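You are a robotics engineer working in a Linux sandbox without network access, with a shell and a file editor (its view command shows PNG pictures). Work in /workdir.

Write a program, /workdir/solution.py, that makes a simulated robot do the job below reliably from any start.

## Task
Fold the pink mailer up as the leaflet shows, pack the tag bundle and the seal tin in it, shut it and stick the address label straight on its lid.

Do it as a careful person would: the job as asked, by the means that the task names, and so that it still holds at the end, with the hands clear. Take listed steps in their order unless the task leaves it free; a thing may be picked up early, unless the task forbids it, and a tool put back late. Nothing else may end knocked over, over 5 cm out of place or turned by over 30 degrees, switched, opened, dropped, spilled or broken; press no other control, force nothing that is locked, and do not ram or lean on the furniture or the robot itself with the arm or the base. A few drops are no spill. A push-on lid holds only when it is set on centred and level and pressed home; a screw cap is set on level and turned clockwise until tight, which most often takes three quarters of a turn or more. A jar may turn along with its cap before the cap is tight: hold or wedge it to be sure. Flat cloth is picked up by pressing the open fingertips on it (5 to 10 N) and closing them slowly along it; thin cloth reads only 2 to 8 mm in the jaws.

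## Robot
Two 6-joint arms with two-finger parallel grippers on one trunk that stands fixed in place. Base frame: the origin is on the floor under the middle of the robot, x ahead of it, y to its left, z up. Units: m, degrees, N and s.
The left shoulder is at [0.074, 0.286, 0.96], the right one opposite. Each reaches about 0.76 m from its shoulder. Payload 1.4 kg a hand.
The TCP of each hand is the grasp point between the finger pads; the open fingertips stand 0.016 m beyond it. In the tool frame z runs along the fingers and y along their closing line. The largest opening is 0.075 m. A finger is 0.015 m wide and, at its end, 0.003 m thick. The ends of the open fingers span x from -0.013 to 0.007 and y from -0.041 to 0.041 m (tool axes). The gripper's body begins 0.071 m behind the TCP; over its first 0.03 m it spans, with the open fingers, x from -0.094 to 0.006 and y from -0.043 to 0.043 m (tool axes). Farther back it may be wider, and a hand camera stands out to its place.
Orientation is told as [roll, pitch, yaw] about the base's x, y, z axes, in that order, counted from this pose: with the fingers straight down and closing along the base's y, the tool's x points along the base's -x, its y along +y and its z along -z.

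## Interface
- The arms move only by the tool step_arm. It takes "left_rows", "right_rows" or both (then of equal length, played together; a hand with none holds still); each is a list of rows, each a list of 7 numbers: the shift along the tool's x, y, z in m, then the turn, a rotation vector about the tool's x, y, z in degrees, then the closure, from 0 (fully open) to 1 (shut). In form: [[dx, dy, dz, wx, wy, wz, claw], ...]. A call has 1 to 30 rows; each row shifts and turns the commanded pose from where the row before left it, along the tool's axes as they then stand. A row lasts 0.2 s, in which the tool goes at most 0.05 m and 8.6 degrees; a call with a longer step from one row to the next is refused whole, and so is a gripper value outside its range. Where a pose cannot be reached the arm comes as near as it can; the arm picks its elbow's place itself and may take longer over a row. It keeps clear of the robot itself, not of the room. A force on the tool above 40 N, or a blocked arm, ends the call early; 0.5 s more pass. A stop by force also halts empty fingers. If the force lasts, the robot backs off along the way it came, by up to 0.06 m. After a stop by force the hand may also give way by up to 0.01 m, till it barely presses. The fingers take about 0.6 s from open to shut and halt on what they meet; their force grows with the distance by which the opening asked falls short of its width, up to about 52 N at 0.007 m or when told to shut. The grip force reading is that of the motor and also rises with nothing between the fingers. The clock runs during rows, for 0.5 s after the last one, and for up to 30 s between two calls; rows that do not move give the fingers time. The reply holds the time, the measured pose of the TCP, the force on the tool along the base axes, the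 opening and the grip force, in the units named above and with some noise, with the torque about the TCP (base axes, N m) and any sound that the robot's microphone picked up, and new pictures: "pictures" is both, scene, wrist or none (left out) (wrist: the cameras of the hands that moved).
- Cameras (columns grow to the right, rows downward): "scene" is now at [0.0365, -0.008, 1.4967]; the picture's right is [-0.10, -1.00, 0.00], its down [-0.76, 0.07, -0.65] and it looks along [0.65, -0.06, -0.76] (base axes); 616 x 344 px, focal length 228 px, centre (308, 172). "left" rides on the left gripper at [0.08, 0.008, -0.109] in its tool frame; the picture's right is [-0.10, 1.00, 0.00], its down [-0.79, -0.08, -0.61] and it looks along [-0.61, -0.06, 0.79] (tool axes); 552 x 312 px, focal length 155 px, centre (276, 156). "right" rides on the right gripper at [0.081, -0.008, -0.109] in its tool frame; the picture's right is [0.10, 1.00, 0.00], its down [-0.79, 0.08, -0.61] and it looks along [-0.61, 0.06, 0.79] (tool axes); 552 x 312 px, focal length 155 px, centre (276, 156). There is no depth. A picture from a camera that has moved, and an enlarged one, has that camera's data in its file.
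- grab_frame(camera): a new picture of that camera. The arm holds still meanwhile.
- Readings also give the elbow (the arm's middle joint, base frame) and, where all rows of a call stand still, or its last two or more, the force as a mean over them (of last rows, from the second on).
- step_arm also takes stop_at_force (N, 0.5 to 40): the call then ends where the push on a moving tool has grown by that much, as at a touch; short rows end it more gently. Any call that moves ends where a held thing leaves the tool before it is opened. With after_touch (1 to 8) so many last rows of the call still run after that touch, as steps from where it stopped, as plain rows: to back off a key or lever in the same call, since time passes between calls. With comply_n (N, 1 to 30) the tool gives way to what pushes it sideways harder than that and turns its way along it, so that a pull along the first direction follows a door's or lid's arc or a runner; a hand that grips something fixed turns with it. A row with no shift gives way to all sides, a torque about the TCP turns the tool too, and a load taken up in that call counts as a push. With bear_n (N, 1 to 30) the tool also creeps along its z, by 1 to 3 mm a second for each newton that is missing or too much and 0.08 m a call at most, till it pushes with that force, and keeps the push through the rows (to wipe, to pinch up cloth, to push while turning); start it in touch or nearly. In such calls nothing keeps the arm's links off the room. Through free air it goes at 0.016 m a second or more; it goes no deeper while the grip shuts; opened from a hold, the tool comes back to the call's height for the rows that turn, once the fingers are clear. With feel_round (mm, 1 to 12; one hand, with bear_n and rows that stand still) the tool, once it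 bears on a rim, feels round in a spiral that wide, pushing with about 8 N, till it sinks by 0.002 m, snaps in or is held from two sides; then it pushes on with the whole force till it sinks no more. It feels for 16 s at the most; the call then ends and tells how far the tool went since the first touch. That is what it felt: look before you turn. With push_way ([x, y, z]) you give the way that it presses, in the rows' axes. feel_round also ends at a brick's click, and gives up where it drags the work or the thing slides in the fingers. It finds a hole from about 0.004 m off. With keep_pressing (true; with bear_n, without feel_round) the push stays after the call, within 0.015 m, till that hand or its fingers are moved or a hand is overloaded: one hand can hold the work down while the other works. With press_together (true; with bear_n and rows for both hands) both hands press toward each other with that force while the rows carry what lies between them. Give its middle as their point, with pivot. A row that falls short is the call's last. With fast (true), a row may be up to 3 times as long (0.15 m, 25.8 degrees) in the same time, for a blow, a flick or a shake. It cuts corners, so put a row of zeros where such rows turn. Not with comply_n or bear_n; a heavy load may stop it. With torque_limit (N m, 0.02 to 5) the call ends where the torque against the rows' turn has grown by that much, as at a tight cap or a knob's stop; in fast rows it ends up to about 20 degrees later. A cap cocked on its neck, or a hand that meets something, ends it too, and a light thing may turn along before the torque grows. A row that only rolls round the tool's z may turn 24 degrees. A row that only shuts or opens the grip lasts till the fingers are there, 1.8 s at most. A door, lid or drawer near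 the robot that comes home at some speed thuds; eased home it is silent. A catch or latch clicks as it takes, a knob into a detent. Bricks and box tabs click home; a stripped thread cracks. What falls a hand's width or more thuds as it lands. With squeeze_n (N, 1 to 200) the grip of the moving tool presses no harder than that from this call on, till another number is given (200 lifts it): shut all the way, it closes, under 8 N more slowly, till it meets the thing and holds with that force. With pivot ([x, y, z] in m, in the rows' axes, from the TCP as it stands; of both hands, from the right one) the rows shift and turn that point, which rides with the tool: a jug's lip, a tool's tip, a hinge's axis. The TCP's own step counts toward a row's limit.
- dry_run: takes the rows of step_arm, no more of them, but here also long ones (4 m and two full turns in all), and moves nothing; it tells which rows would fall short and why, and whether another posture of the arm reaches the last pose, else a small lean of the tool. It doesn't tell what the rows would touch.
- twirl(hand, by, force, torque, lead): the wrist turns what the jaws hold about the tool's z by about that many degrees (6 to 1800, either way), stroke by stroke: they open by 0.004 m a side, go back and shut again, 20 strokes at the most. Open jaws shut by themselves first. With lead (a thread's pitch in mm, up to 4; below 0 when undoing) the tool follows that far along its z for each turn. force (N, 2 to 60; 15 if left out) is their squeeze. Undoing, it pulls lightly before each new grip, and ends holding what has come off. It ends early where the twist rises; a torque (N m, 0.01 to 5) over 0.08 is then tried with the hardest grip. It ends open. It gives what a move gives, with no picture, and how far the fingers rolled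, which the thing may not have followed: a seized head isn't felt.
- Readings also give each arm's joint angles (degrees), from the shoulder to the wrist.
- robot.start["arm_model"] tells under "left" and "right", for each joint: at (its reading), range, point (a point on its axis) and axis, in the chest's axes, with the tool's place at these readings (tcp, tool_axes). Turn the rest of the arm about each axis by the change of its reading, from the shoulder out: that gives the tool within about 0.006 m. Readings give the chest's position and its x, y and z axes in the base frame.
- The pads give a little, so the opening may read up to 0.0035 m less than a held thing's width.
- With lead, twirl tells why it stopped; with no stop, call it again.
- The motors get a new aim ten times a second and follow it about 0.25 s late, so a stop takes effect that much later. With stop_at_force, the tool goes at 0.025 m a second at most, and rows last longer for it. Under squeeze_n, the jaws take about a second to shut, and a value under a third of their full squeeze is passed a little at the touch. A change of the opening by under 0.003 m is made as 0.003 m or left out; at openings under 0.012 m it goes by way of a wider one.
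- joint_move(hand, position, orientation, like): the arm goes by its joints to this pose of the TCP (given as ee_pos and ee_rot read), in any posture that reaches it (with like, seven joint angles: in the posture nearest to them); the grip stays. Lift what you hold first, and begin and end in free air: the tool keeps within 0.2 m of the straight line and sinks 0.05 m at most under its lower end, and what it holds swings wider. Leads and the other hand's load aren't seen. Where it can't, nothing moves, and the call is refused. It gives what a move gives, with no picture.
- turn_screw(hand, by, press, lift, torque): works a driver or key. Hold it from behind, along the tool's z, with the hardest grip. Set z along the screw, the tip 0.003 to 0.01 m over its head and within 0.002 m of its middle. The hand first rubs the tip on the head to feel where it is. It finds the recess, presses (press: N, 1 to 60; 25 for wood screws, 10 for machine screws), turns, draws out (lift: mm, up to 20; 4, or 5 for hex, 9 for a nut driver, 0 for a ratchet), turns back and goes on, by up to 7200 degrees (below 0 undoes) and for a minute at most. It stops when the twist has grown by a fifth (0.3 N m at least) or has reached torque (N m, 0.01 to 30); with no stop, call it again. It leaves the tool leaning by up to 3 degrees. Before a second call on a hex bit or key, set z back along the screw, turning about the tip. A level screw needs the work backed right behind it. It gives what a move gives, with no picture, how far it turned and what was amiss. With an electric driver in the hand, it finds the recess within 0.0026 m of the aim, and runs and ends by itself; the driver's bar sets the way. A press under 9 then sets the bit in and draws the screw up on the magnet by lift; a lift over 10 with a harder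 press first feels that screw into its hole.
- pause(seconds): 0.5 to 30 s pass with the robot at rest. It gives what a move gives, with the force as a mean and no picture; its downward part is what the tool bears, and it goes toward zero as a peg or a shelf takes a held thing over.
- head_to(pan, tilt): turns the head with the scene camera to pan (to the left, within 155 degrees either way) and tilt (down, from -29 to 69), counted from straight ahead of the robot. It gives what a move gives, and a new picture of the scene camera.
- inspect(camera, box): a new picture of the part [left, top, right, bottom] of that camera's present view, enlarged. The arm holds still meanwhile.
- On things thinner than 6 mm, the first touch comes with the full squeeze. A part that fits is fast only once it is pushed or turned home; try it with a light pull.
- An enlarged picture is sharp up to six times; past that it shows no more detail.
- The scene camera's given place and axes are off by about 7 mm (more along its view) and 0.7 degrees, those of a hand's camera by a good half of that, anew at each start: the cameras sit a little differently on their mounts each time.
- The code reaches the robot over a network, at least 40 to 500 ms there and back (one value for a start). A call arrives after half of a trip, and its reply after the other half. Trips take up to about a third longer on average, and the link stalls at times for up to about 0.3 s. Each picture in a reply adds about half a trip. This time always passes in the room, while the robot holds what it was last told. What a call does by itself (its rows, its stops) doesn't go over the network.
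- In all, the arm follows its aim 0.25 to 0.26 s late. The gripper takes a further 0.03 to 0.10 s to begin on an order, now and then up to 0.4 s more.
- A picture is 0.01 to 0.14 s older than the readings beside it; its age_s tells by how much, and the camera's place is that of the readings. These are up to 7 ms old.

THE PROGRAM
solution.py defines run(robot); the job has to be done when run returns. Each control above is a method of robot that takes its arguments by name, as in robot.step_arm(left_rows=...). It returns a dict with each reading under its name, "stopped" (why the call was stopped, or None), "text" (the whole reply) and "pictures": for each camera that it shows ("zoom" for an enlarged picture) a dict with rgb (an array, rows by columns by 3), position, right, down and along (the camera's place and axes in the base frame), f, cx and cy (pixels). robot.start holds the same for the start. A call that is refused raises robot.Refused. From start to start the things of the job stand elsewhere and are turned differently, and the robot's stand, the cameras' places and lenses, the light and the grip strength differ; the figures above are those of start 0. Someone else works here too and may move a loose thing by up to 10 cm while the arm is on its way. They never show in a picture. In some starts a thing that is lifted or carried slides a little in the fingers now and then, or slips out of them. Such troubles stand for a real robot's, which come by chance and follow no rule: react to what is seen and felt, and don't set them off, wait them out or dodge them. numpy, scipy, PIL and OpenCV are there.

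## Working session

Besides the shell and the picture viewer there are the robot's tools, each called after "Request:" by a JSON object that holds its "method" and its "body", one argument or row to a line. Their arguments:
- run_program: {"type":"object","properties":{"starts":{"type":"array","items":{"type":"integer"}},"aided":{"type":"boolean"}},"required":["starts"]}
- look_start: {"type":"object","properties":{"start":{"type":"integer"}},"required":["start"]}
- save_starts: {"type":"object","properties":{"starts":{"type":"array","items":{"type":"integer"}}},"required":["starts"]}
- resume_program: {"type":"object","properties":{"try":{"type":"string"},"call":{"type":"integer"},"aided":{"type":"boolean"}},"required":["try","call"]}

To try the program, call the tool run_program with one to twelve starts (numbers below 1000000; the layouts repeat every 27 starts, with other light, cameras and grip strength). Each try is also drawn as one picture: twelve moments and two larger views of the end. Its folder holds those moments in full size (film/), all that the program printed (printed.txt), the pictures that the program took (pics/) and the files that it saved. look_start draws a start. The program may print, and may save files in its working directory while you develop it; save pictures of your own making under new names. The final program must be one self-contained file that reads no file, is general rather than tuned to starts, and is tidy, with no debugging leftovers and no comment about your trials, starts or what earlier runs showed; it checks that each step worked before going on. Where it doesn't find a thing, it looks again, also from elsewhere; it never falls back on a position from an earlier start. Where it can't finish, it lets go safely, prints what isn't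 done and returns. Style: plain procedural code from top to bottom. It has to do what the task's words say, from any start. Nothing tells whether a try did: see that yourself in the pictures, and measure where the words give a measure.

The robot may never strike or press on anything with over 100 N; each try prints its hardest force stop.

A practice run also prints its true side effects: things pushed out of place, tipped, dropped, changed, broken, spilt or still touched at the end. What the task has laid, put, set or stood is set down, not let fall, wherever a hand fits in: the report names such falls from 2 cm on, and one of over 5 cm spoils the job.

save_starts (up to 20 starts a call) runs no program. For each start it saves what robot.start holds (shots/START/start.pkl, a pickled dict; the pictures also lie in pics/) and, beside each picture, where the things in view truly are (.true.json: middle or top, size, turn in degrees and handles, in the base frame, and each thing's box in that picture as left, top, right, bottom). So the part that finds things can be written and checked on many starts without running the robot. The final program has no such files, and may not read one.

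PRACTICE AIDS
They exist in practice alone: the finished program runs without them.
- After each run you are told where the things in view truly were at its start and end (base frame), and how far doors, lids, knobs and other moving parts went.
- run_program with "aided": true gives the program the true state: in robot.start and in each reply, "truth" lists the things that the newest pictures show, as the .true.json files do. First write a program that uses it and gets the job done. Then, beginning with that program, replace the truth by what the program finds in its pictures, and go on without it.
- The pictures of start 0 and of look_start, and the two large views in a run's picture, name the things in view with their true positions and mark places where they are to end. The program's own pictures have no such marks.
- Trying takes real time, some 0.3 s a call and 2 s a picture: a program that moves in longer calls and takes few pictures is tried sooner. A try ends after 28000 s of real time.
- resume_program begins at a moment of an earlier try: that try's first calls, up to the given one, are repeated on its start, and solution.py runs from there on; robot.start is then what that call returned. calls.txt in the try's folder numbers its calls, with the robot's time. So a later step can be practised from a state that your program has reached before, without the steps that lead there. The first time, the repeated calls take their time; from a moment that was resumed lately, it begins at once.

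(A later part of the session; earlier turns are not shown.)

```bash
cd /workdir; cat src/k_shut.py src/l_label.py src/m_run.py
```

```text
#= Shutting the lid
def fold_wing(hand):
    box=S['box']; s=-SIDE[hand]; name=hand+' wing'; other=OTHER[hand]; spots=[(name,s*114,158),(name,s*111,152)]; top=143+8*(box[name]>60)
    things=np.r_[taken_by(hand,plan_fold(hand,box,name,spots,top)[1]),raised(card(box,branch('lid')))]
    grip=affordable(cheapest([plan_grip(other,[-s*20,-s*35],[box],things,(0,15,25,35)),plan_side_grip(other,[box],things)]),'hold the mailer',45)
    plan=affordable(plan_fold(hand,box,name,spots,top,sweep(other,[gripping(box,grip)])),'fold the '+name)
    grip_wall(other,grip); carry(other,[box],14); enter(hand,plan); bend(hand,plan); S['box'][name]=92; park(hand); release(other)
def across(box,lean):
    """Tool axes that close across the lid's creases, leaning toward the front by this angle."""
    return box['R']@turn(X,lean)@turn(Z,180)@DOWN
def on_edge(box,lid,tuck,depth,lean,side):
    """The flank of a finger against the tuck flap's free edge, depth mm from the fingertip."""
    R=across(box,lean)
    return spot(dict(box,lid=lid,tuck=tuck),'tuck',0,277.3)+R@[2,side*(3+0.3*depth),depth]/1000,R,1
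def on_tuck(box,lid,tuck,lean,force):
    """The fingertips pushing on the tuck flap's outer face."""
    state=dict(box,lid=lid,tuck=tuck); R=across(box,lean); normal=frames(state)['tuck'][0][:,2]
    return spot(state,'tuck',0,258)-normal*((normal@R@CORNERS.T).max()+CARD/2),R,1,force*normal
def lowering(box):
    """The left hand's way that takes the lid half way down, by the tuck flap's edge."""
    stations=((-30,12),(-15,12),(0,15),(10,25),(20,32),(40,40),(55,35))
    return [on_edge(box,lid,box['tuck'],depth,45,-1) for lid,depth in stations if lid>min(box['lid'],50)-24]
def crease_lid():
    """Take the lid down, hold it there, and bend the tuck flap over the front wall."""
    box=S['box']; way=lowering(box); hover('left',way[0],0.02); go('left',way,step=0.008,hold=2); log_lag('left','lid')
    S['box']=dict(box,lid=55); look('lid',others=[box]); box=S['box']; S['maybe']=[dict(box)]
    if box['lid']<40: raise RuntimeError('the finger missed the lid')
    pressing=spot(box,'base',0,12,60),across(box,-25),1; hold('right',pressing,12,0.06); log_peek()
    if lag('right')[2]<-0.005: raise RuntimeError('the lid met something')
    box.update(lid=92,tuck=0); go('left',[lifted_by(on_tuck(box,92,0,30,0),0.015)]); settle('left')
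    go('left',[on_tuck(box,92,tuck,30,4) for tuck in (5,25,45,65,88)],step=0.008,hold=2); lean_in('left'); wait(5); log_peek()
    go('left',[on_tuck(box,92,tuck,30,0) for tuck in (65,45,25)]); back_off('left',0.09); back_off('right',0.08); box.update(lid=55,tuck=31)
def stop_behind():
    """Set the right hand down behind the back wall, so that the mailer cannot slide or tip."""
    box=S['box']; R=across(box,-17); near,far=(spot(box,'base',0,y,1) for y in (55,70))
    hover('right',(far,R,1)); go('right',[(far,R,1),(near,R,1)]+[(near,R,1,-force*Z) for force in (3,6,10)],step=0.005)
def curling(box):
    stations=((60,50,-20),(58,75,-10),(54,95,3),(52,108,12)); first=on_edge(box,box['lid'],box['tuck'],15,np.interp(box['tuck'],[31,75],[-25,-10]),1)
    return [first]+[(*on_edge(box,lid,tuck,15,lean,1),box['R']@[0,3,-0.6]) for lid,tuck,lean in stations if tuck>box['tuck']+10]
def curl_tuck():
    """Push the tuck flap's edge toward the lid's hinge, until its crease is well set."""
    box=S['box']; way=curling(box); tip,R,_=way[0]; ahead=box['R'][:,1]
    travel('left',(tip-0.018*ahead+0.01*Z,R,1)); go('left',(tip-0.006*ahead,R,1)); settle('left'); stop_behind()
    go('left',way[1:],step=0.008,hold=2); log_lag('left','curl'); log_peek(); wait(5)
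    go('left',[on_edge(box,55,tuck,15,15,1) for tuck in (80,55,45)]); back_off('left'); back_off('right',0.08); box.update(lid=55,tuck=62)
def tuck_point(lid,tuck,along): return 56*direction(0)+[0,58.5]+109.6*direction(lid+90)+along*direction(lid+tuck+90)+direction(lid+tuck)
def astride(box,lid,lower,push,before=32):
    """Open jaws with one fingertip on the lid, so far before its end, and the other at this (y, z) in mm."""
    upper=[56,58.5]+(109.6-before)*direction(lid+90)+direction(lid); span=upper-lower
    return spot(box,'base',0,*(upper+lower)/2),across(box,np.degrees(np.arctan2(span[1],span[0]))),closure(np.linalg.norm(span)/1000),box['R']@[0,*push]
def tucking(box):
    """The jaws close on the lid's end to keep the tuck flap bent, take it down and press it home."""
    stations=((box['lid']-3,box['tuck'],36,18,(0,0)),(48,95,40,24,(1.5,0)),(47,114,40,35,(2.5,0)),(54,114,40,36,(2.5,-0.5)),(62,113,37,36,(2,-1)),(70,107,28,32,(1.5,-1)))
    way=[astride(box,lid,tuck_point(lid,tuck,along),push,before) for lid,tuck,along,before,push in stations]
    return way+[astride(box,lid,np.array([-70,z]),(0,-force)) for lid,z,force in ((74,63,1),(82,48,2),(90,38,4),(90,38,10))]
def tuck_in():
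    box=S['box']; way=tucking(box); travel('left',drawn_back(way[0],0.04)); go('left',way[0]); settle('left'); stop_behind()
    for stance in way[1:]: go('left',stance,step=0.006,hold=1); log_lag('left','tuck'); log_peek()
    back_off('left',0.07); back_off('right',0.08); S['maybe']=[dict(box)]; box.update(lid=90,tuck=89)
def shut_lid():
    if S['box']['tuck']<50: curl_tuck(); park(); look('lid','tuck')
    tuck_in()
def shut_up():
    for hand in HANDS: step('w'+hand,insist,'fold the %s wing'%hand,bent(hand+' wing',84),at_home,fold_wing,hand,moved=[hand+' wing','lid'])
    step('turn',bring_to,station(0.39,0.13,176),0.02,8)
    step('lid',insist,'crease the lid',bent('tuck',18),crease_lid,moved=['lid','tuck'])
    step('curl',insist,'tuck the lid in',bent('lid',83),shut_lid,moved=['lid','tuck'])
#= The label
# Pinches of the label's free end: the side they come from, their lean in the label's plane, their roll.
PINCHES=np.array([(side,lean,roll) for side in (-90,-65,-40,-20,0,20,40,65,90) for lean in range(-30,31,10) for roll in (1,-1) if abs(side)==90 or not lean])
def pinch_poses(label,tilt):
    """Fingertips and tool axes of all pinches, with the fingers this far from straight down."""
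    side,lean,roll=PINCHES.T; places=np.c_[np.interp(side,[-90,-40,40,90],[-19,-13,13,19]),np.interp(abs(side),[0,40,90],[-32,-33,-36])-abs(lean)/7,0*side]/1000
    axes=Rotation.from_euler('ZXY',np.c_[side,0*side+tilt,lean],degrees=True).as_matrix()@DOWN
    return placed(label,places),label['R']@axes*np.c_[roll,roll,abs(roll)][:,None]
def pinch_costs(hand,tips,axes,claw,things):
    ends=(tips,tips-0.04*axes[:,:,2],tips+0.08*Z)
    return np.max([trouble(hand,end,axes,claw,things,0.006)+shortfall(gap(hand,end,axes,claw,things,False),0.02) for end in ends],0)
def takings(hand):
    """For each pinch, what it costs to take the label off the feeder, and the stance."""
    things=np.r_[S['fixed'],S['feeder'],thick(placed(S['label'],block(range(-48,49,6),[-24],[-4])),0.001)]; options=[]
    for tilt in (75,65,55,45):
        tips,axes=pinch_poses(S['label'],tilt); costs=pinch_costs(hand,tips,axes,0.55,things)+((75-tilt)/15)**2+abs(PINCHES[:,1])/15+abs(PINCHES[:,0])/90
        options.append([(cost,(tip,R,0.55)) for cost,tip,R in zip(costs,tips,axes)])
    return [cheapest(column) for column in zip(*options)]
def label_place(box,yaw=0): return dict(p=spot(box,'base',20,0,58),R=box['R']@turn(Z,yaw))
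def layings(hand,box):
    """For each pinch, what it costs to lay the label on the lid, the stance, and the label's place."""
    finger=FINGER[:12]; things=thinned(S['room']); options=[]
    for yaw,tilt in [(yaw,tilt) for yaw in (0,180) for tilt in (72,64,56,48)]:
        place=label_place(box,yaw); tips,axes=pinch_poses(place,tilt); height=0.001-(np.r_[finger,finger*[1,-1,1]]@axes[:,2].T).min(0); tips=tips+height[:,None]*Z
        costs=pinch_costs(hand,tips,axes,1,things)+((72-tilt)/12)**2+(height/0.005)**2
        options.append([(cost,((tip,R,1),place)) for cost,tip,R in zip(costs,tips,axes)])
    return [cheapest(column) for column in zip(*options)]
def plan_label(box,taken):
    return cheapest([(a[0]+b[0],(hand,k,a[1])) for hand in HANDS for k,(a,b) in enumerate(zip(taken[hand],layings(hand,box)))])
def present_lid(taken):
    """Push the shut mailer round, if the hand that can take the label cannot lay it where it stands."""
    box=S['box']; now=plan_label(box,taken)[0]; options=[]
    for x,swing in [(x,swing) for x in (0.39,0.44) for swing in range(-60,61,20)] if now>6 else ():
        state=station(x,0.11,heading(box['R'])+swing); options.append((plan_label(state,taken)[0]+abs(swing)/25+15*np.linalg.norm(state['p']-box['p']),state))
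    cost,state=cheapest(options); log('label here %.1f there %.1f'%(now,cost),state and (state['p'],heading(state['R'])))
    if cost+2<now:
        goal=planar(state['p']),planar(state['R'][:,0]),(0.02,0.02,0.12)
        insist('turn the lid toward the label',lambda:off_goal(goal)[0]<1.2 or plan_label(S['box'],taken)[0]<cost,nudge,goal,tries=8)
def take_label(hand,stance):
    """Pinch the label's free end and peel it off the feeder."""
    before=S['label']; front=drawn_back(stance,0.04); travel(hand,lifted_by(front,0.06)); settle(hand)
    seen=locate('label',seen_by(hand),before['p'],0.04); log_sight('address label',seen_by(hand),seen)
    if seen['score']<0.7 or np.linalg.norm(seen['p']-before['p'])>0.02: raise RuntimeError('the label was not where it had been seen')
    go(hand,[front,drawn_back(stance,0.025)]); settle(hand,2); go(hand,stance,step=0.005); log_lag(hand,'pinch'); go(hand,(None,None,1),hold=4); log('opening',opening(hand))
    log_picture(snapshot(before['p'],0.09),'pinch')
    if opening(hand)>0.0015: raise RuntimeError('the jaws caught the feeder')
    S[hand]['load']=stance; go(hand,[lifted_by(stance,height,1) for height in (0.03,0.1)],step=0.006)
def laying(stance,place):
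    """The way down on which the label's drooping far end, once it touches, stays where it belongs."""
    tip,R,_=stance; far=(placed(place,0.04*Y)-tip)*[1,1,0]; length=np.linalg.norm(far); droop=length*min(0.8,abs(R[2,2])+0.1)
    return [(tip+height*Z+far*(1-np.sqrt(1-(min(height,droop)/length)**2)),R,1) for height in (0.09,droop+0.015,*np.linspace(droop,0,5))]
def lay_label(hand,pinch):
    """Lay the label on the lid; the other hand pins it down while the fingers draw off its glue."""
    other=OTHER[hand]; look(); stance,place=affordable(layings(hand,S['box'])[pinch],'lay the label',40); way=laying(stance,place); tip,R,_=stance
    points=placed(place,block([0],(10,20,0),[0])); pinning=affordable(plan_press(other,points,np.r_[sweep(hand,[stance,drawn_back(stance,0.04)]),S['room']]),'pin the label down',40)
    travel(hand,way[0],0.08); go(hand,way[1]); settle(hand,2)
    if locate('label',snapshot(S['label']['p'],0.13),S['label']['p'],0.02)['score']>1: S[hand]['load']=None; raise RuntimeError('the label stayed on the feeder')
    log_label('held'); go(hand,way[2:],step=0.005,hold=1); log_lag(hand,'lay'); log_label('laid'); S[hand]['load']=None
    hold(other,pinning,10,0.015); go(hand,(tip+0.002*Z,R,0.88),hold=3)
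    go(hand,[(tip-back*R[:,2]+up*Z,R,0.88) for back,up in ((0.024,0.008),(0.035,0.06))],step=0.005); park(hand); go(other,[pinning,lifted_by(pinning,0.04)])
def stick_label():
    if not overlook('label'): raise RuntimeError('the label was not on the feeder')
    park(); taken={hand:takings(hand) for hand in HANDS}; present_lid(taken)
    hand,pinch,stance=affordable(plan_label(S['box'],taken),'take the label',40); log('pinch',hand,PINCHES[pinch],stance[1][:,2]); take_label(hand,stance); lay_label(hand,pinch)
def label_on_lid():
    place=label_place(S['box']); cam=snapshot(place['p'],0.12); label=locate('stuck label',cam,place['p'],0.04); log_sight('address label',cam,label)
    return label if label['score']>0.6 else None
def press_label():
    """Press the label on all over, from its middle outward."""
    label=label_on_lid(); points=sorted(placed(label,block((-20,0,20),(-33,-11,11,33),[0])),key=lambda point:np.linalg.norm(point-label['p']))
    hand,(tip,R,_)=affordable(cheapest([(cost,(hand,stance)) for hand in HANDS for cost,stance in [plan_press(hand,[label['p']],S['room'],(0,18))]]),'press the label on')
    stances=[(point+tip-label['p'],R,1) for point in points]; hover(hand,stances[0],0.015)
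    go(hand,[stage for stance in stances for stage in (lifted_by(stance,0.012),stance,(*stance,-8*Z),(*stance,-8*Z),(*stance,-8*Z),stance,lifted_by(stance,0.012))],step=0.012); back_off(hand); park()
def label_up():
    step('label',insist,'stick the label on',label_on_lid,stick_label); step('press',press_label); look('lid'); label=label_on_lid()
    if not label or S['box']['lid']<83: raise RuntimeError('the mailer did not stay shut and labelled')
    askew=abs(wrapped(heading(label['R'])-heading(S['box']['R']),180)); log('askew',askew); log_label('end')
    if askew>6: print('The label is %.0f degrees askew.'%askew)
#= The job
def run(robot):
    stages=[('fold the mailer up',fold_up),('pack it',pack_up),('shut it',shut_up),('stick the label on',label_up)]; begin(robot)
    while stages:
        try: stages[0][1](); stages.pop(0)
        except Exception as snag:
            print('Giving up: %s. Not done: %s.'%(snag,', '.join(what for what,_ in stages))); let_go(); return
    print('The mailer is folded, packed, shut and labelled.')
```

```bash
cd /workdir; cat src/j_pack.py; cat src/d_see.py
```

```text
#= Packing
# Each of the goods: width, length, the height of what is seen of it, and its x in the mailer.
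GOODS={'tag bundle':(0.042,0.076,0.009,-35),'seal tin':(0.05,0.05,0.017,26)}
# How far in front of the label the goods are laid out on the board.
ROW={'tag bundle':0.09,'seal tin':0.167}
def is_inside(point): return (np.abs((point-S['box']['p'])@S['box']['R'])[:2]<[0.075,0.05]).all()
def ground(point):
    """The height of the board, the mailer's base or the desk at a place."""
    return BOARD_TOP if on_board(point) else DESK+CARD*is_inside(point)
def sight(name,cam,centre,half):
    """Find one of the goods in a picture, from which the label is blacked out."""
    rgb=np.array(cam['rgb']); corners=placed(S['label'],block((-33,33),(-45,45),[0])); looks='packed '+name if is_inside(centre) and 'tag' in name else name
    if ((corners-cam['p'])@cam['R'][:,2]).min()>0.03: cv2.fillConvexPoly(rgb,cv2.convexHull(project(cam,corners).astype('i4')),0)
    for reach in (half,0.02):
        thing=locate(looks,dict(cam,rgb=rgb),np.r_[centre[:2],ground(centre)+GOODS[name][2]],reach); centre=thing['p']
    log_sight(name,cam,thing)
    return dict(thing,p=np.r_[centre[:2],ground(centre)])
def note_label(cam,half):
    label=locate('label',cam,S['label']['p'],half); log_sight('address label',cam,label)
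    if label['score']>1: place_feeder(label)
    return label['score']>1
def note_goods(name,cam):
    """Look for a thing where it was last seen, then in its place on the board, then around both."""
    places=[S['goods'][name]['p']] if name in S['goods'] else []
    for half,centre in [(half,centre) for half in (0.03,0.13) for centre in places+[placed(S['label'],-ROW[name]*Y)]]:
        thing=sight(name,cam,centre,half)
        if thing['score']>0.6: S['goods'][name]=thing; return True
    return False
def overlook(wanted):
    """Look down on the board from the right hand, until the wanted thing has been seen."""
    note_label(snapshot(S['label']['p'],0.16),0.11); board=placed(S['label'],np.array([0,-0.06,-0.05]))
    for stance in viewpoints('right',board,3,14):
        travel('right',stance,0.04); cam=seen_by('right'); seen={'label':note_label(cam,0.03)}
        for name in GOODS:
            if name in S['packed']: continue
            seen[name]=note_goods(name,cam)
        if seen['label'] and seen[wanted]: return True
def seek(name):
    if overlook(name): return
    park(); thing=S['goods'][name]=sight(name,snapshot(),np.array([0.48,-0.1,DESK]),0.3)
    if thing['score']<0.6: raise RuntimeError('cannot find the '+name)
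def goods_balls(name,thing):
    outline=np.pad(LOOKS[name][1][0][2],((0,0),(0,1)))
    return thinned(thick(placed(thing,np.linspace(outline,np.roll(outline,1,0),7).reshape(-1,3))+0.012*Z,0.003))
def besides(name): return np.concatenate([goods_balls(*good) for good in S['goods'].items() if good[0]!=name]+[raised(card(S['box'])),S['room']])
def graspings(hand,name,thing,claw,shift):
    """Stances that take a thing by its width, this far along its length, and what they cost."""
    oblong=LOOKS[name][0]>1; yaws=[a+b for a in (0,180) for b in range(-16,17,8)] if oblong else range(0,360,15)
    choices=np.array([(yaw,slope,lean) for yaw in yaws for slope in (-10,-5,0,5,10) for lean in np.arange(-52.5,53,7.5)])
    axes=thing['R']@Rotation.from_euler('ZXY',choices,degrees=True).as_matrix()@DOWN; along=thing['R'][:,0]*np.sign(np.cos(np.radians(choices[:,:1])))
    tips=thing['p']+shift*along+0.003*axes[:,:,2]*[1,1,0]+(0.0015-(fingertips(claw)@axes[:,2].T).min(0))[:,None]*Z
    cost=(choices[:,1]/6)**2+(choices[:,2]/60)**2+oblong*(wrapped(choices[:,0],180)/15)**2+shortfall(-axes[:,2]@unit([-0.5,0,0.87]),0.7)/3
    fine=reachable(hand,tips,axes)>1; tips,axes,cost=tips[fine],axes[fine],cost[fine]; things=thinned(besides(name)); things=things[np.linalg.norm(things[:,:3]-thing['p'],axis=1)<0.35]
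    if fine.any(): cost+=np.max([trouble(hand,tips+up*Z,axes,claw,things,0.013) for up in (0,0.03,0.08)],0)
    return tips,axes,cost
def berth(name):
    """How the thing is to lie in the mailer: at its usual x, or else where there is room."""
    width,_,_,usual=GOODS[name]; taken=np.concatenate([NOTHING]+[goods_balls(other,S['goods'][other]) for other in S['packed']])
    places=[spot(S['box'],'base',x,0,0.75) for x in [side*(usual+more) for more in range(0,23,3) for side in (1,-1)]]
    return dict(p=max(places,key=lambda place:min(cdist([place[:2]],taken[:,:2]).min(initial=1),width/2+0.009)),R=S['box']['R']@turn(Z,90))
def holds(name):
    """The hands, each with the places along a thing's length at which it may take it."""
    return [(hand,shift) for hand in HANDS for shift in ((-0.016,0,0.016) if LOOKS[name][0]>1 else (0,))]
def awkwardness(name,thing): return min(graspings(hand,name,thing,closure(GOODS[name][0]+0.016),shift)[2].min(initial=99) for hand,shift in holds(name))
def plan_transfer(name,goals):
    """The hand and the stances that take a thing to one of these goals, nearly level."""
    width,length,*_=GOODS[name]; claw=closure(width+0.016); options=[]
    for hand,shift in holds(name):
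        picks=graspings(hand,name,S['goods'][name],claw,shift)
        for goal in goals if len(picks[2]) else ():
            ends=graspings(hand,name,goal,closure(width+0.007),shift); slant=cdist(picks[1][:,2],ends[1][:,2]); cost=2*picks[2][:,None]+ends[2]+(slant*length/0.01)**2+abs(shift)*60
            if not cost.size: continue
            i,j=np.unravel_index(cost.argmin(),cost.shape); placing=ends[0][j]+slant[i,j]*(length/2+abs(shift))*Z,ends[1][j],1
            options.append((cost[i,j],(transfer,hand,(picks[0][i],picks[1][i],claw),placing,goal)))
    return cheapest(options)
def open_places(name):
    """A few roomy places on the desk, near the right arm, where a thing can be gripped afresh."""
    points=grid((0.45,-0.2),0.21,0.03,DESK).reshape(-1,3); things=besides(name); room=np.minimum(cdist(points[:,:2],things[:,:2]).min(1),space(planar(points))+0.05)
    cost=shortfall(room,0.14)+shortfall(inside_edge(points),0.13)+10*np.abs(np.abs(planar(points-shoulder('right')))-0.47); chosen=[]
    for point in points[np.argsort(cost)[:30]]:
        if all(np.linalg.norm(point-other)>0.08 for other in chosen): chosen.append(point)
    return [dict(p=point,R=turn(Z,np.degrees(np.angle(planar(point-shoulder('right'))))+yaw)) for point in chosen[:3] for yaw in (0,-50,50)[:3 if LOOKS[name][0]>1 else 1]]
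def plan_shove(name):
    """The hand and stances that push a thing by its side to where it is easier to take."""
    thing=S['goods'][name]; things=thinned(besides(name)); low=things[things[:,2]<BOARD_TOP+0.03]; own=goods_balls(name,thing); lowest=(CORNERS@STANCES[:,2].T).min(0)[:,None]*Z; options=[]
    for heading_to in [thing['R']@turn(Z,angle)[:,0] for angle in range(0,360,90 if LOOKS[name][0]>1 else 45)]:
        touch=thing['p']+((own[:,:3]-thing['p'])@heading_to).min()*heading_to+0.005*Z
        for length in (0.03,0.06,0.13):
            goal=dict(thing,p=thing['p']+length*heading_to); goal['p'][2]=ground(goal['p']); path=[touch+far*heading_to for far in np.linspace(-0.018,length-0.004,7)]
            path=[point+(ground(point-0.012*heading_to)-thing['p'][2])*Z*(k>2) for k,point in enumerate(path)]; swept=np.concatenate([own[:,:2]+far*heading_to[:2] for far in (length/2,length)])
            if cdist(swept,low[:,:2]).min()<0.015 or inside_edge(goal['p'])<0.07: continue
            cost,stance=cheapest([shove_cost(hand,path,lowest,things,own) for hand in HANDS])
            if cost<16: options.append((cost+2*awkwardness(name,goal)+30*length+4,(shove,*stance,goal)))
    return cheapest(options)
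def shove_cost(hand,path,lowest,things,own):
    tips=np.array(path)[:,None]-lowest; fine=(reachable(hand,tips,STANCES)>0).all(0); tips,axes=tips[:,fine],STANCES[fine]
    if not fine.any(): return np.inf,None
    cost=np.max([trouble(hand,row,axes,1,things,0.016) for row in (tips[0]+0.04*Z,*tips[::3])],0)+3*shortfall(gap(hand,tips[0],axes,1,own+[0,0,0.005,0]),0.009)+1+axes[:,2,2]; k=cost.argmin()
    return cost[k],(hand,[(tip,axes[k],1) for tip in tips[:,k]])
def plan_step(name):
    """The next thing to do: pack the thing, set it down where it can be gripped afresh, or push it."""
    cost,plan=plan_transfer(name,[berth(name)]); log('direct %.1f'%cost)
    if cost>22: more,relay=plan_transfer(name,open_places(name)); cost,plan=cheapest([(cost,plan),(more+6,relay)]); log('relay %.1f'%more)
    if cost>30:
        more,push=plan_shove(name); log('shove %.1f now %.1f'%(more,2*awkwardness(name,S['goods'][name])))
        if more<2*awkwardness(name,S['goods'][name]): return push
    return affordable((cost,plan),'pack the '+name,70)
def hover_over(hand,name,stance):
    """Bring the hand over a thing; how far that lies from where it was taken to be, if near."""
    park(OTHER[hand]); travel(hand,lifted_by(stance,0.055)); settle(hand,2); cam=seen_by(hand)
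    before=S['goods'][name]; thing=sight(name,cam,before['p'],0.12); off=thing['p']-before['p']
    if thing['score']<0.5: raise RuntimeError('lost sight of the '+name)
    S['goods'][name]=thing
    if np.linalg.norm(off)<0.015 and abs(wrapped(heading(thing['R'])-heading(before['R']),180))<10: return off
def shove(name,hand,way,goal):
    off=hover_over(hand,name,way[0])
    if off is None: return
    way=[(tip+off*[1,1,0],R,claw) for tip,R,claw in way]; go(hand,lifted_by(way[0],0.02)); settle(hand); go(hand,way[0],step=0.008); go(hand,way[1:],step=0.008,hold=2); log_lag(hand,'shove'); log_peek()
    tip,R,_=way[-1]; go(hand,[(tip-0.008*unit(tip-way[0][0])+height*Z,R,1) for height in (0.003,0.06)]); S['goods'][name]=goal; seek(name)
def check_load(hand,name):
    log('load',name,opening(hand))
    if opening(hand)<0.004: S[hand]['load']=None
    if not -0.012<opening(hand)-GOODS[name][0]<0.008: raise RuntimeError('the %s is not in the jaws'%name)
def transfer(name,hand,picking,placing,goal):
    tip,R,claw=picking; off=hover_over(hand,name,picking); ajar=closure(GOODS[name][0]+0.007)
    if off is None: return
    picking=(tip+R[:,1]*(off@R[:,1])*[1,1,0],R,claw); go(hand,lifted_by(picking,0.025)); settle(hand); go(hand,picking,step=0.008,hold=1); log_lag(hand,'pick')
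    S[hand]['load']=picking; go(hand,(None,None,1),hold=8,squeeze_n=25); check_load(hand,name); log_peek()
    go(hand,lifted_by(picking,0.08,1),step=0.015); check_load(hand,name); check_mailer()
    travel(hand,lifted_by(placing,0.09),0.05); go(hand,lifted_by(placing,0.07)); settle(hand,2); check_load(hand,name)
    go(hand,[placing,(*placing,-2*Z)],step=0.01,hold=1); log_lag(hand,'place'); log_peek()
    if lag(hand)[2]<-0.019: raise RuntimeError('the %s met something'%name)
    go(hand,(None,None,ajar),hold=3); S[hand]['load']=None; S['goods'][name]=goal
    go(hand,lifted_by(placing,0.08,ajar),step=0.015,squeeze_n=200)
    return is_inside(goal['p'])
def pack(name):
    for other in list(S['packed']): is_packed(other)
    seek(name)
    for _ in range(8):
        action,*plan=plan_step(name)
        if action(name,*plan): return
    raise RuntimeError('the %s could not be lined up'%name)
def is_packed(name):
    box=S['box']; thing=sight(name,snapshot(box['p'],0.12),box['p'],0.06)
    if thing['score']>0.55 and is_inside(thing['p']): S['goods'][name]=thing; S['packed'].add(name)
    return name in S['packed']
def pack_up():
    for name in GOODS: step(name[:3],insist,'pack the '+name,lambda:is_packed(name),at_home,pack,name)
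#= Fitting the mailer to a picture
def camera(picture):
    axes=Rotation.from_matrix(np.array([picture['right'],picture['down'],picture['along']]).T).as_matrix()
    return dict(p=np.array(picture['position'],float),R=axes,f=picture['f'],centre=np.array([picture['cx'],picture['cy']])-0.5,rgb=picture['rgb'])
def shifted(cam,change,about):
    """The camera moved by change[:3] and turned by change[3:] about a point."""
    R=rotation(change[3:6])
    return dict(cam,R=R@cam['R'],p=about+R@(cam['p']-about)+change[:3])
def project(cam,points):
    local=(points-cam['p'])@cam['R']
    return cam['centre']+cam['f']*local[...,:2]/np.maximum(local[...,2:],1e-3)
def blur(image,sigma): return cv2.GaussianBlur(image,(0,0),sigma)
def tints(rgb):
    """Red and blue against green, less the cast that shows on the wood, and the brightness."""
    r,g,b=cv2.split(blur(rgb.astype('f4'),0.7)); red,blue,light=(r-g)/(r+g+20),(b-g)/(b+g+20),(r+g+b)/3
    wood=(red-blue>0.28)&(red+blue<0)&(light>55); cast=float(np.median((red+blue)[wood]))/2+0.043 if wood.mean()>0.02 else 0
    return red-cast,blue-cast,light
def lines(image,floor):
    """Edges as doubled-angle vectors, so that both flanks of a thin line add up."""
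    dy,dx=np.gradient(image)
    return np.dstack([dx*dx-dy*dy,2*dx*dy])/(dx*dx+dy*dy+floor**2)[...,None]
def prepared(cam):
    """The camera with its picture sorted into pink card, wood, edges and what the robot hides."""
    red,blue,light=tints(cam['rgb']); magenta=np.clip(red+blue,-0.12,0.16)
    pink=ramp(magenta,0.02,0.08)*ramp(red,0.01,0.05)*ramp(light,15,30)
    wood=ramp(red-blue,0.14,0.24)*ramp(-magenta,-0.02,0.02)*ramp(light,35,55)
    near=cv2.dilate(blur(pink,1),np.ones((7,7)))[...,None]; edges=(lines(np.log(light+15),0.045)+lines(pink,0.15))*near
    robot=cv2.morphologyEx((cam.get('robot',0)*(pink+wood<0.4)).astype('u1'),cv2.MORPH_OPEN,np.ones((3,3)))
    return dict(cam,pink=pink,wood=wood,magenta=magenta,edges=blur(edges,0.8),wide_edges=blur(edges,2)*1.5,worth=(pink-0.25-0.75*wood)*(1-robot),hidden=cv2.dilate(robot,np.ones((7,7))))
def silhouette(placed,cam,shrink=1):
    mask=np.zeros(np.array(cam['rgb'].shape[:2])//shrink,'u1')
    for name,(R,p) in placed.items():
        corners=PANELS[name]['outline']@R.T+p
        if ((corners-cam['p'])@cam['R'][:,2]).min()>0.01: cv2.fillPoly(mask,[np.round(((project(cam,corners)+0.5)/shrink-0.5)*16).astype('i4')],1,shift=4)
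    return mask
def border_points(box,cam):
    """The panels' rotations and shifts, and their borders on the faces toward the camera."""
    R,p=map(np.array,zip(*frames(box).values())); facing=R[:,:,2]*np.sign(np.sum(R[:,:,2]*(cam['p']-p),1))[:,None]
    return R,p,np.einsum('nij,nj->ni',R[OWNER],BORDER)+(p+facing*CARD/2)[OWNER]
def visible_borders(box,cam):
    """The border points that show as edges: indices, pixels, outward normals, length in pixels."""
    R,p,points=border_points(box,cam); eye=np.einsum('kji,kj->ki',R,cam['p']-p)[:,None]; rays=(points-cam['p'])@R
    share=-eye[...,2]/(rays[...,2]+1e-9); hidden=((share>0)&(share<0.9985)&(panel_at(eye+share[...,None]*rays)==np.arange(len(R))[:,None])).any(0)
    uv=project(cam,points); outward=np.einsum('nij,nj->ni',R[OWNER],OUTWARD)
    along=project(cam,points+0.001*np.cross(R[OWNER,:,2],outward))-uv; length=np.linalg.norm(along,axis=1)+1e-9
    normal=along[:,::-1]*[1,-1]/length[:,None]; normal*=np.sign(np.sum(normal*(project(cam,points+0.001*outward)-uv),1))[:,None]
    smooth=(BEYOND>=0)&(np.sum(R[OWNER,:,2]*R[BEYOND,:,2],1)>0.9); height,width=cam['pink'].shape
    inside=(uv>4).all(1)&(uv<[width-5,height-5]).all(1)&((points-cam['p'])@cam['R'][:,2]>0.03)
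    i=np.flatnonzero(inside&~hidden&~smooth); i=i[cam['hidden'][tuple(uv[i,::-1].astype(int).T)]==0]
    return i,uv[i],normal[i],length[i]*np.where(BEYOND[i]<0,6,3)
def edge_strength(edges,uv,normal):
    pixel=np.round(uv).astype(int); found=edges[np.clip(pixel[...,1],0,len(edges)-1),np.clip(pixel[...,0],0,edges.shape[1]-1)]
    return found[...,0]*(normal[...,0]**2-normal[...,1]**2)+found[...,1]*2*normal[...,0]*normal[...,1]
def likeness(box,cam):
    """How well a state of the mailer explains the picture's pink area and edges."""
    _,uv,normal,length=visible_borders(box,cam); cell=tuple((uv[:,::-1]/2).astype(int).T)
    # Borders that fall on one another share the edge that they lie on.
    crowd=np.zeros(np.array(cam['pink'].shape)//2,'f4'); np.add.at(crowd,cell,length); length=length/np.maximum(1,blur(crowd,1.6)[cell]*2)
    return length@(np.minimum(edge_strength(cam['wide_edges'],uv,normal),0.7)-0.22)+0.12*cv2.sumElems(silhouette(frames(box),cam)*cam['worth'])[0]
def matches(box,cam,reach,inner):
    """For each visible border point, the nearest edge of the picture across it."""
    i,uv,normal,_=visible_borders(box,cam); mask=silhouette(frames(box),cam).astype('f4'); steps=np.arange(-reach-4,reach+4.1,0.5)
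    outline=(sample(mask,uv+2.5*normal)<0.1)&(sample(mask,uv+5*normal)<0.1)&(sample(mask,uv-2.5*normal)>0.9)
    path=uv[:,None]+steps[:,None]*normal[:,None]; magenta,pink,wood=(sample(cam[k],path) for k in ('magenta','pink','wood'))
    drop=(magenta[:,6:-10]-magenta[:,10:-6])/0.15*pink[:,2:-14]*(1-pink[:,14:-2])*(0.5*inner+wood[:,14:-2])
    strength=np.where(outline[:,None],drop,0.6*inner*edge_strength(cam['edges'],path[:,8:-8],normal[:,None]))
    steps=steps[8:-8]; peak=np.argmax(strength*(1-0.4*(steps/reach)**2),1); weight=np.maximum(strength,0)**2*(np.abs(steps-steps[peak,None])<1.6)
    offset=weight@steps/(weight.sum(1)+1e-9); good=strength.max(1)>0.25
    return dict(i=i[good],uv=(uv+offset[:,None]*normal)[good],normal=normal[good],weight=np.where(outline,1,0.4)[good],tried=int((outline|inner).sum()))
def fit(make,x,spread,reaches,inner=False):
    """Refine the numbers x, from which make() builds a mailer and a camera, on the edges."""
    x=np.array(x,float); spread=np.array(spread,float); first=x.copy(); identity=np.eye(len(x))
    def errors(x,found):
        box,cam=make(x)
        return np.sum((project(cam,border_points(box,cam)[2][found['i']])-found['uv'])*found['normal'],1)
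    for reach in reaches:
        found=matches(*make(x),reach,inner); error=errors(x,found); change=np.zeros(len(x))
        slopes=np.array([(errors(x+0.01*step,found)-error)/0.01 for step in np.diag(spread)]).T
        for scale in np.maximum(reach/np.array([2,4,8]),[1.2,1,0.8]):
            weight=found['weight']/(1+((error+slopes@change)/scale)**2)**2/max(scale,1.5)**2; certainty=slopes.T@(slopes*weight[:,None])+identity
            change=-np.linalg.solve(certainty,slopes.T@(weight*error)+(x-first)/spread)
        x=x+change*spread
    agreeing=int(np.sum(np.abs(error+slopes@change)<1.5))
    return x,dict(agreeing=agreeing,share=agreeing/max(found['tried'],1),doubt=np.sqrt(np.diag(np.linalg.inv(certainty)))*spread)
def slid(box,x,y,yaw): return dict(box,p=box['p']+[x,y,0],R=turn(Z,yaw)@box['R'])
def best_places(box,cam,reach,yaws):
    """For each turn of the mailer, the shift within reach at which its silhouette fits best."""
    worth=cv2.resize(cam['worth'],None,fx=0.25,fy=0.25,interpolation=cv2.INTER_AREA); middle=box['p']+0.03*Z
    per_metre=(project(cam,middle+0.01*np.array([X,Y]))-project(cam,middle))/0.01/4; pad=int(reach*np.abs(per_metre).max())+1
    padded=np.pad(worth,pad); shifts=np.dstack(np.meshgrid(*[np.arange(-pad,pad+1)]*2))@np.linalg.inv(per_metre); far=np.linalg.norm(shifts,axis=2)>reach; found=[]
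    for yaw in yaws:
        mask=silhouette(frames(slid(box,0,0,yaw)),cam,4).astype('f4'); score=cv2.matchTemplate(padded,mask,cv2.TM_CCORR)-1e6*far
        found.append((score.max(),slid(box,*shifts.reshape(-1,2)[score.argmax()],yaw)))
    return [state for _,state in sorted(found,key=lambda f:-f[0])]
def scanned(box,cam,name,angles,merit,onward=None):
    """The best angle for one crease; the onward crease may bend back to make up for it."""
    states=[dict(box,**{name:angle}) for angle in [box[name],*angles]]
    if onward: states+=[dict(box,**{name:box[name]+step,onward:box[onward]-share*step}) for step in (-30,-24,-18,-12,-6,6,12,18) for share in (0.7,1,1.3)]
    return max(states,key=merit)
def refined(box,cam,spreads,reaches):
    def make(x): return dict(tipped(slid(box,*x[:3]),x[3]),**dict(zip(CREASES,x[4:]))),cam
    x,quality=fit(make,[0,0,0,0]+[box[n] for n in CREASES],spreads,reaches,True)
    return make(x)[0],quality
def estimate(guesses,cam,moved,tilt=0.01):
    """The state of the mailer in a picture. The creases that were moved may have any angle."""
    guess=guesses[0]; free=sorted((n for n in CREASES if n not in S['locked'] and (n in moved or guess[n] or not n.endswith(('rim','lining')))),key=lambda n:n not in moved)
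    spreads=[0.02,0.02,5,tilt]+[6 if n in moved else 3 if n in free else 0.01 for n in CREASES]; onward={'back':'lid','lid':'tuck'}; results=[]
    def merit(box): return likeness(box,cam)-sum((0.1 if n in moved else 0.3 if guess[n] else 0.6)*abs(box[n]-guess[n])+max(0,min(0,guess[n])-box[n]-3) for n in free)
    def improved(box,names,step):
        for name in names:
            angles=np.arange(min(0,guess[name])-12,126,step) if name in moved else box[name]+step*np.array([-4,-3,-2,-1,1,2,3,4])
            box=scanned(box,cam,name,angles,merit,onward.get(name) if box[name]>10 else None)
        box=max([box]+best_places(box,cam,0.02,(-6,-3,0,3,6))[:2],key=merit)
        return refined(box,cam,spreads,(8,5,3))
    rough=[improved(box,[n for n in free if n in moved or abs(guess[n])>12],6) for box in guesses+best_places(guess,cam,0.04,range(-18,19,3))[:1]]
    box,quality=max(rough,key=lambda option:merit(option[0]))
    for step in (6,3): box,quality=improved(box,free,step)
    return dict(box,**{n:0 for n in free if abs(box[n])<7 and (n!='lid' or box['back']<66)}),quality
```

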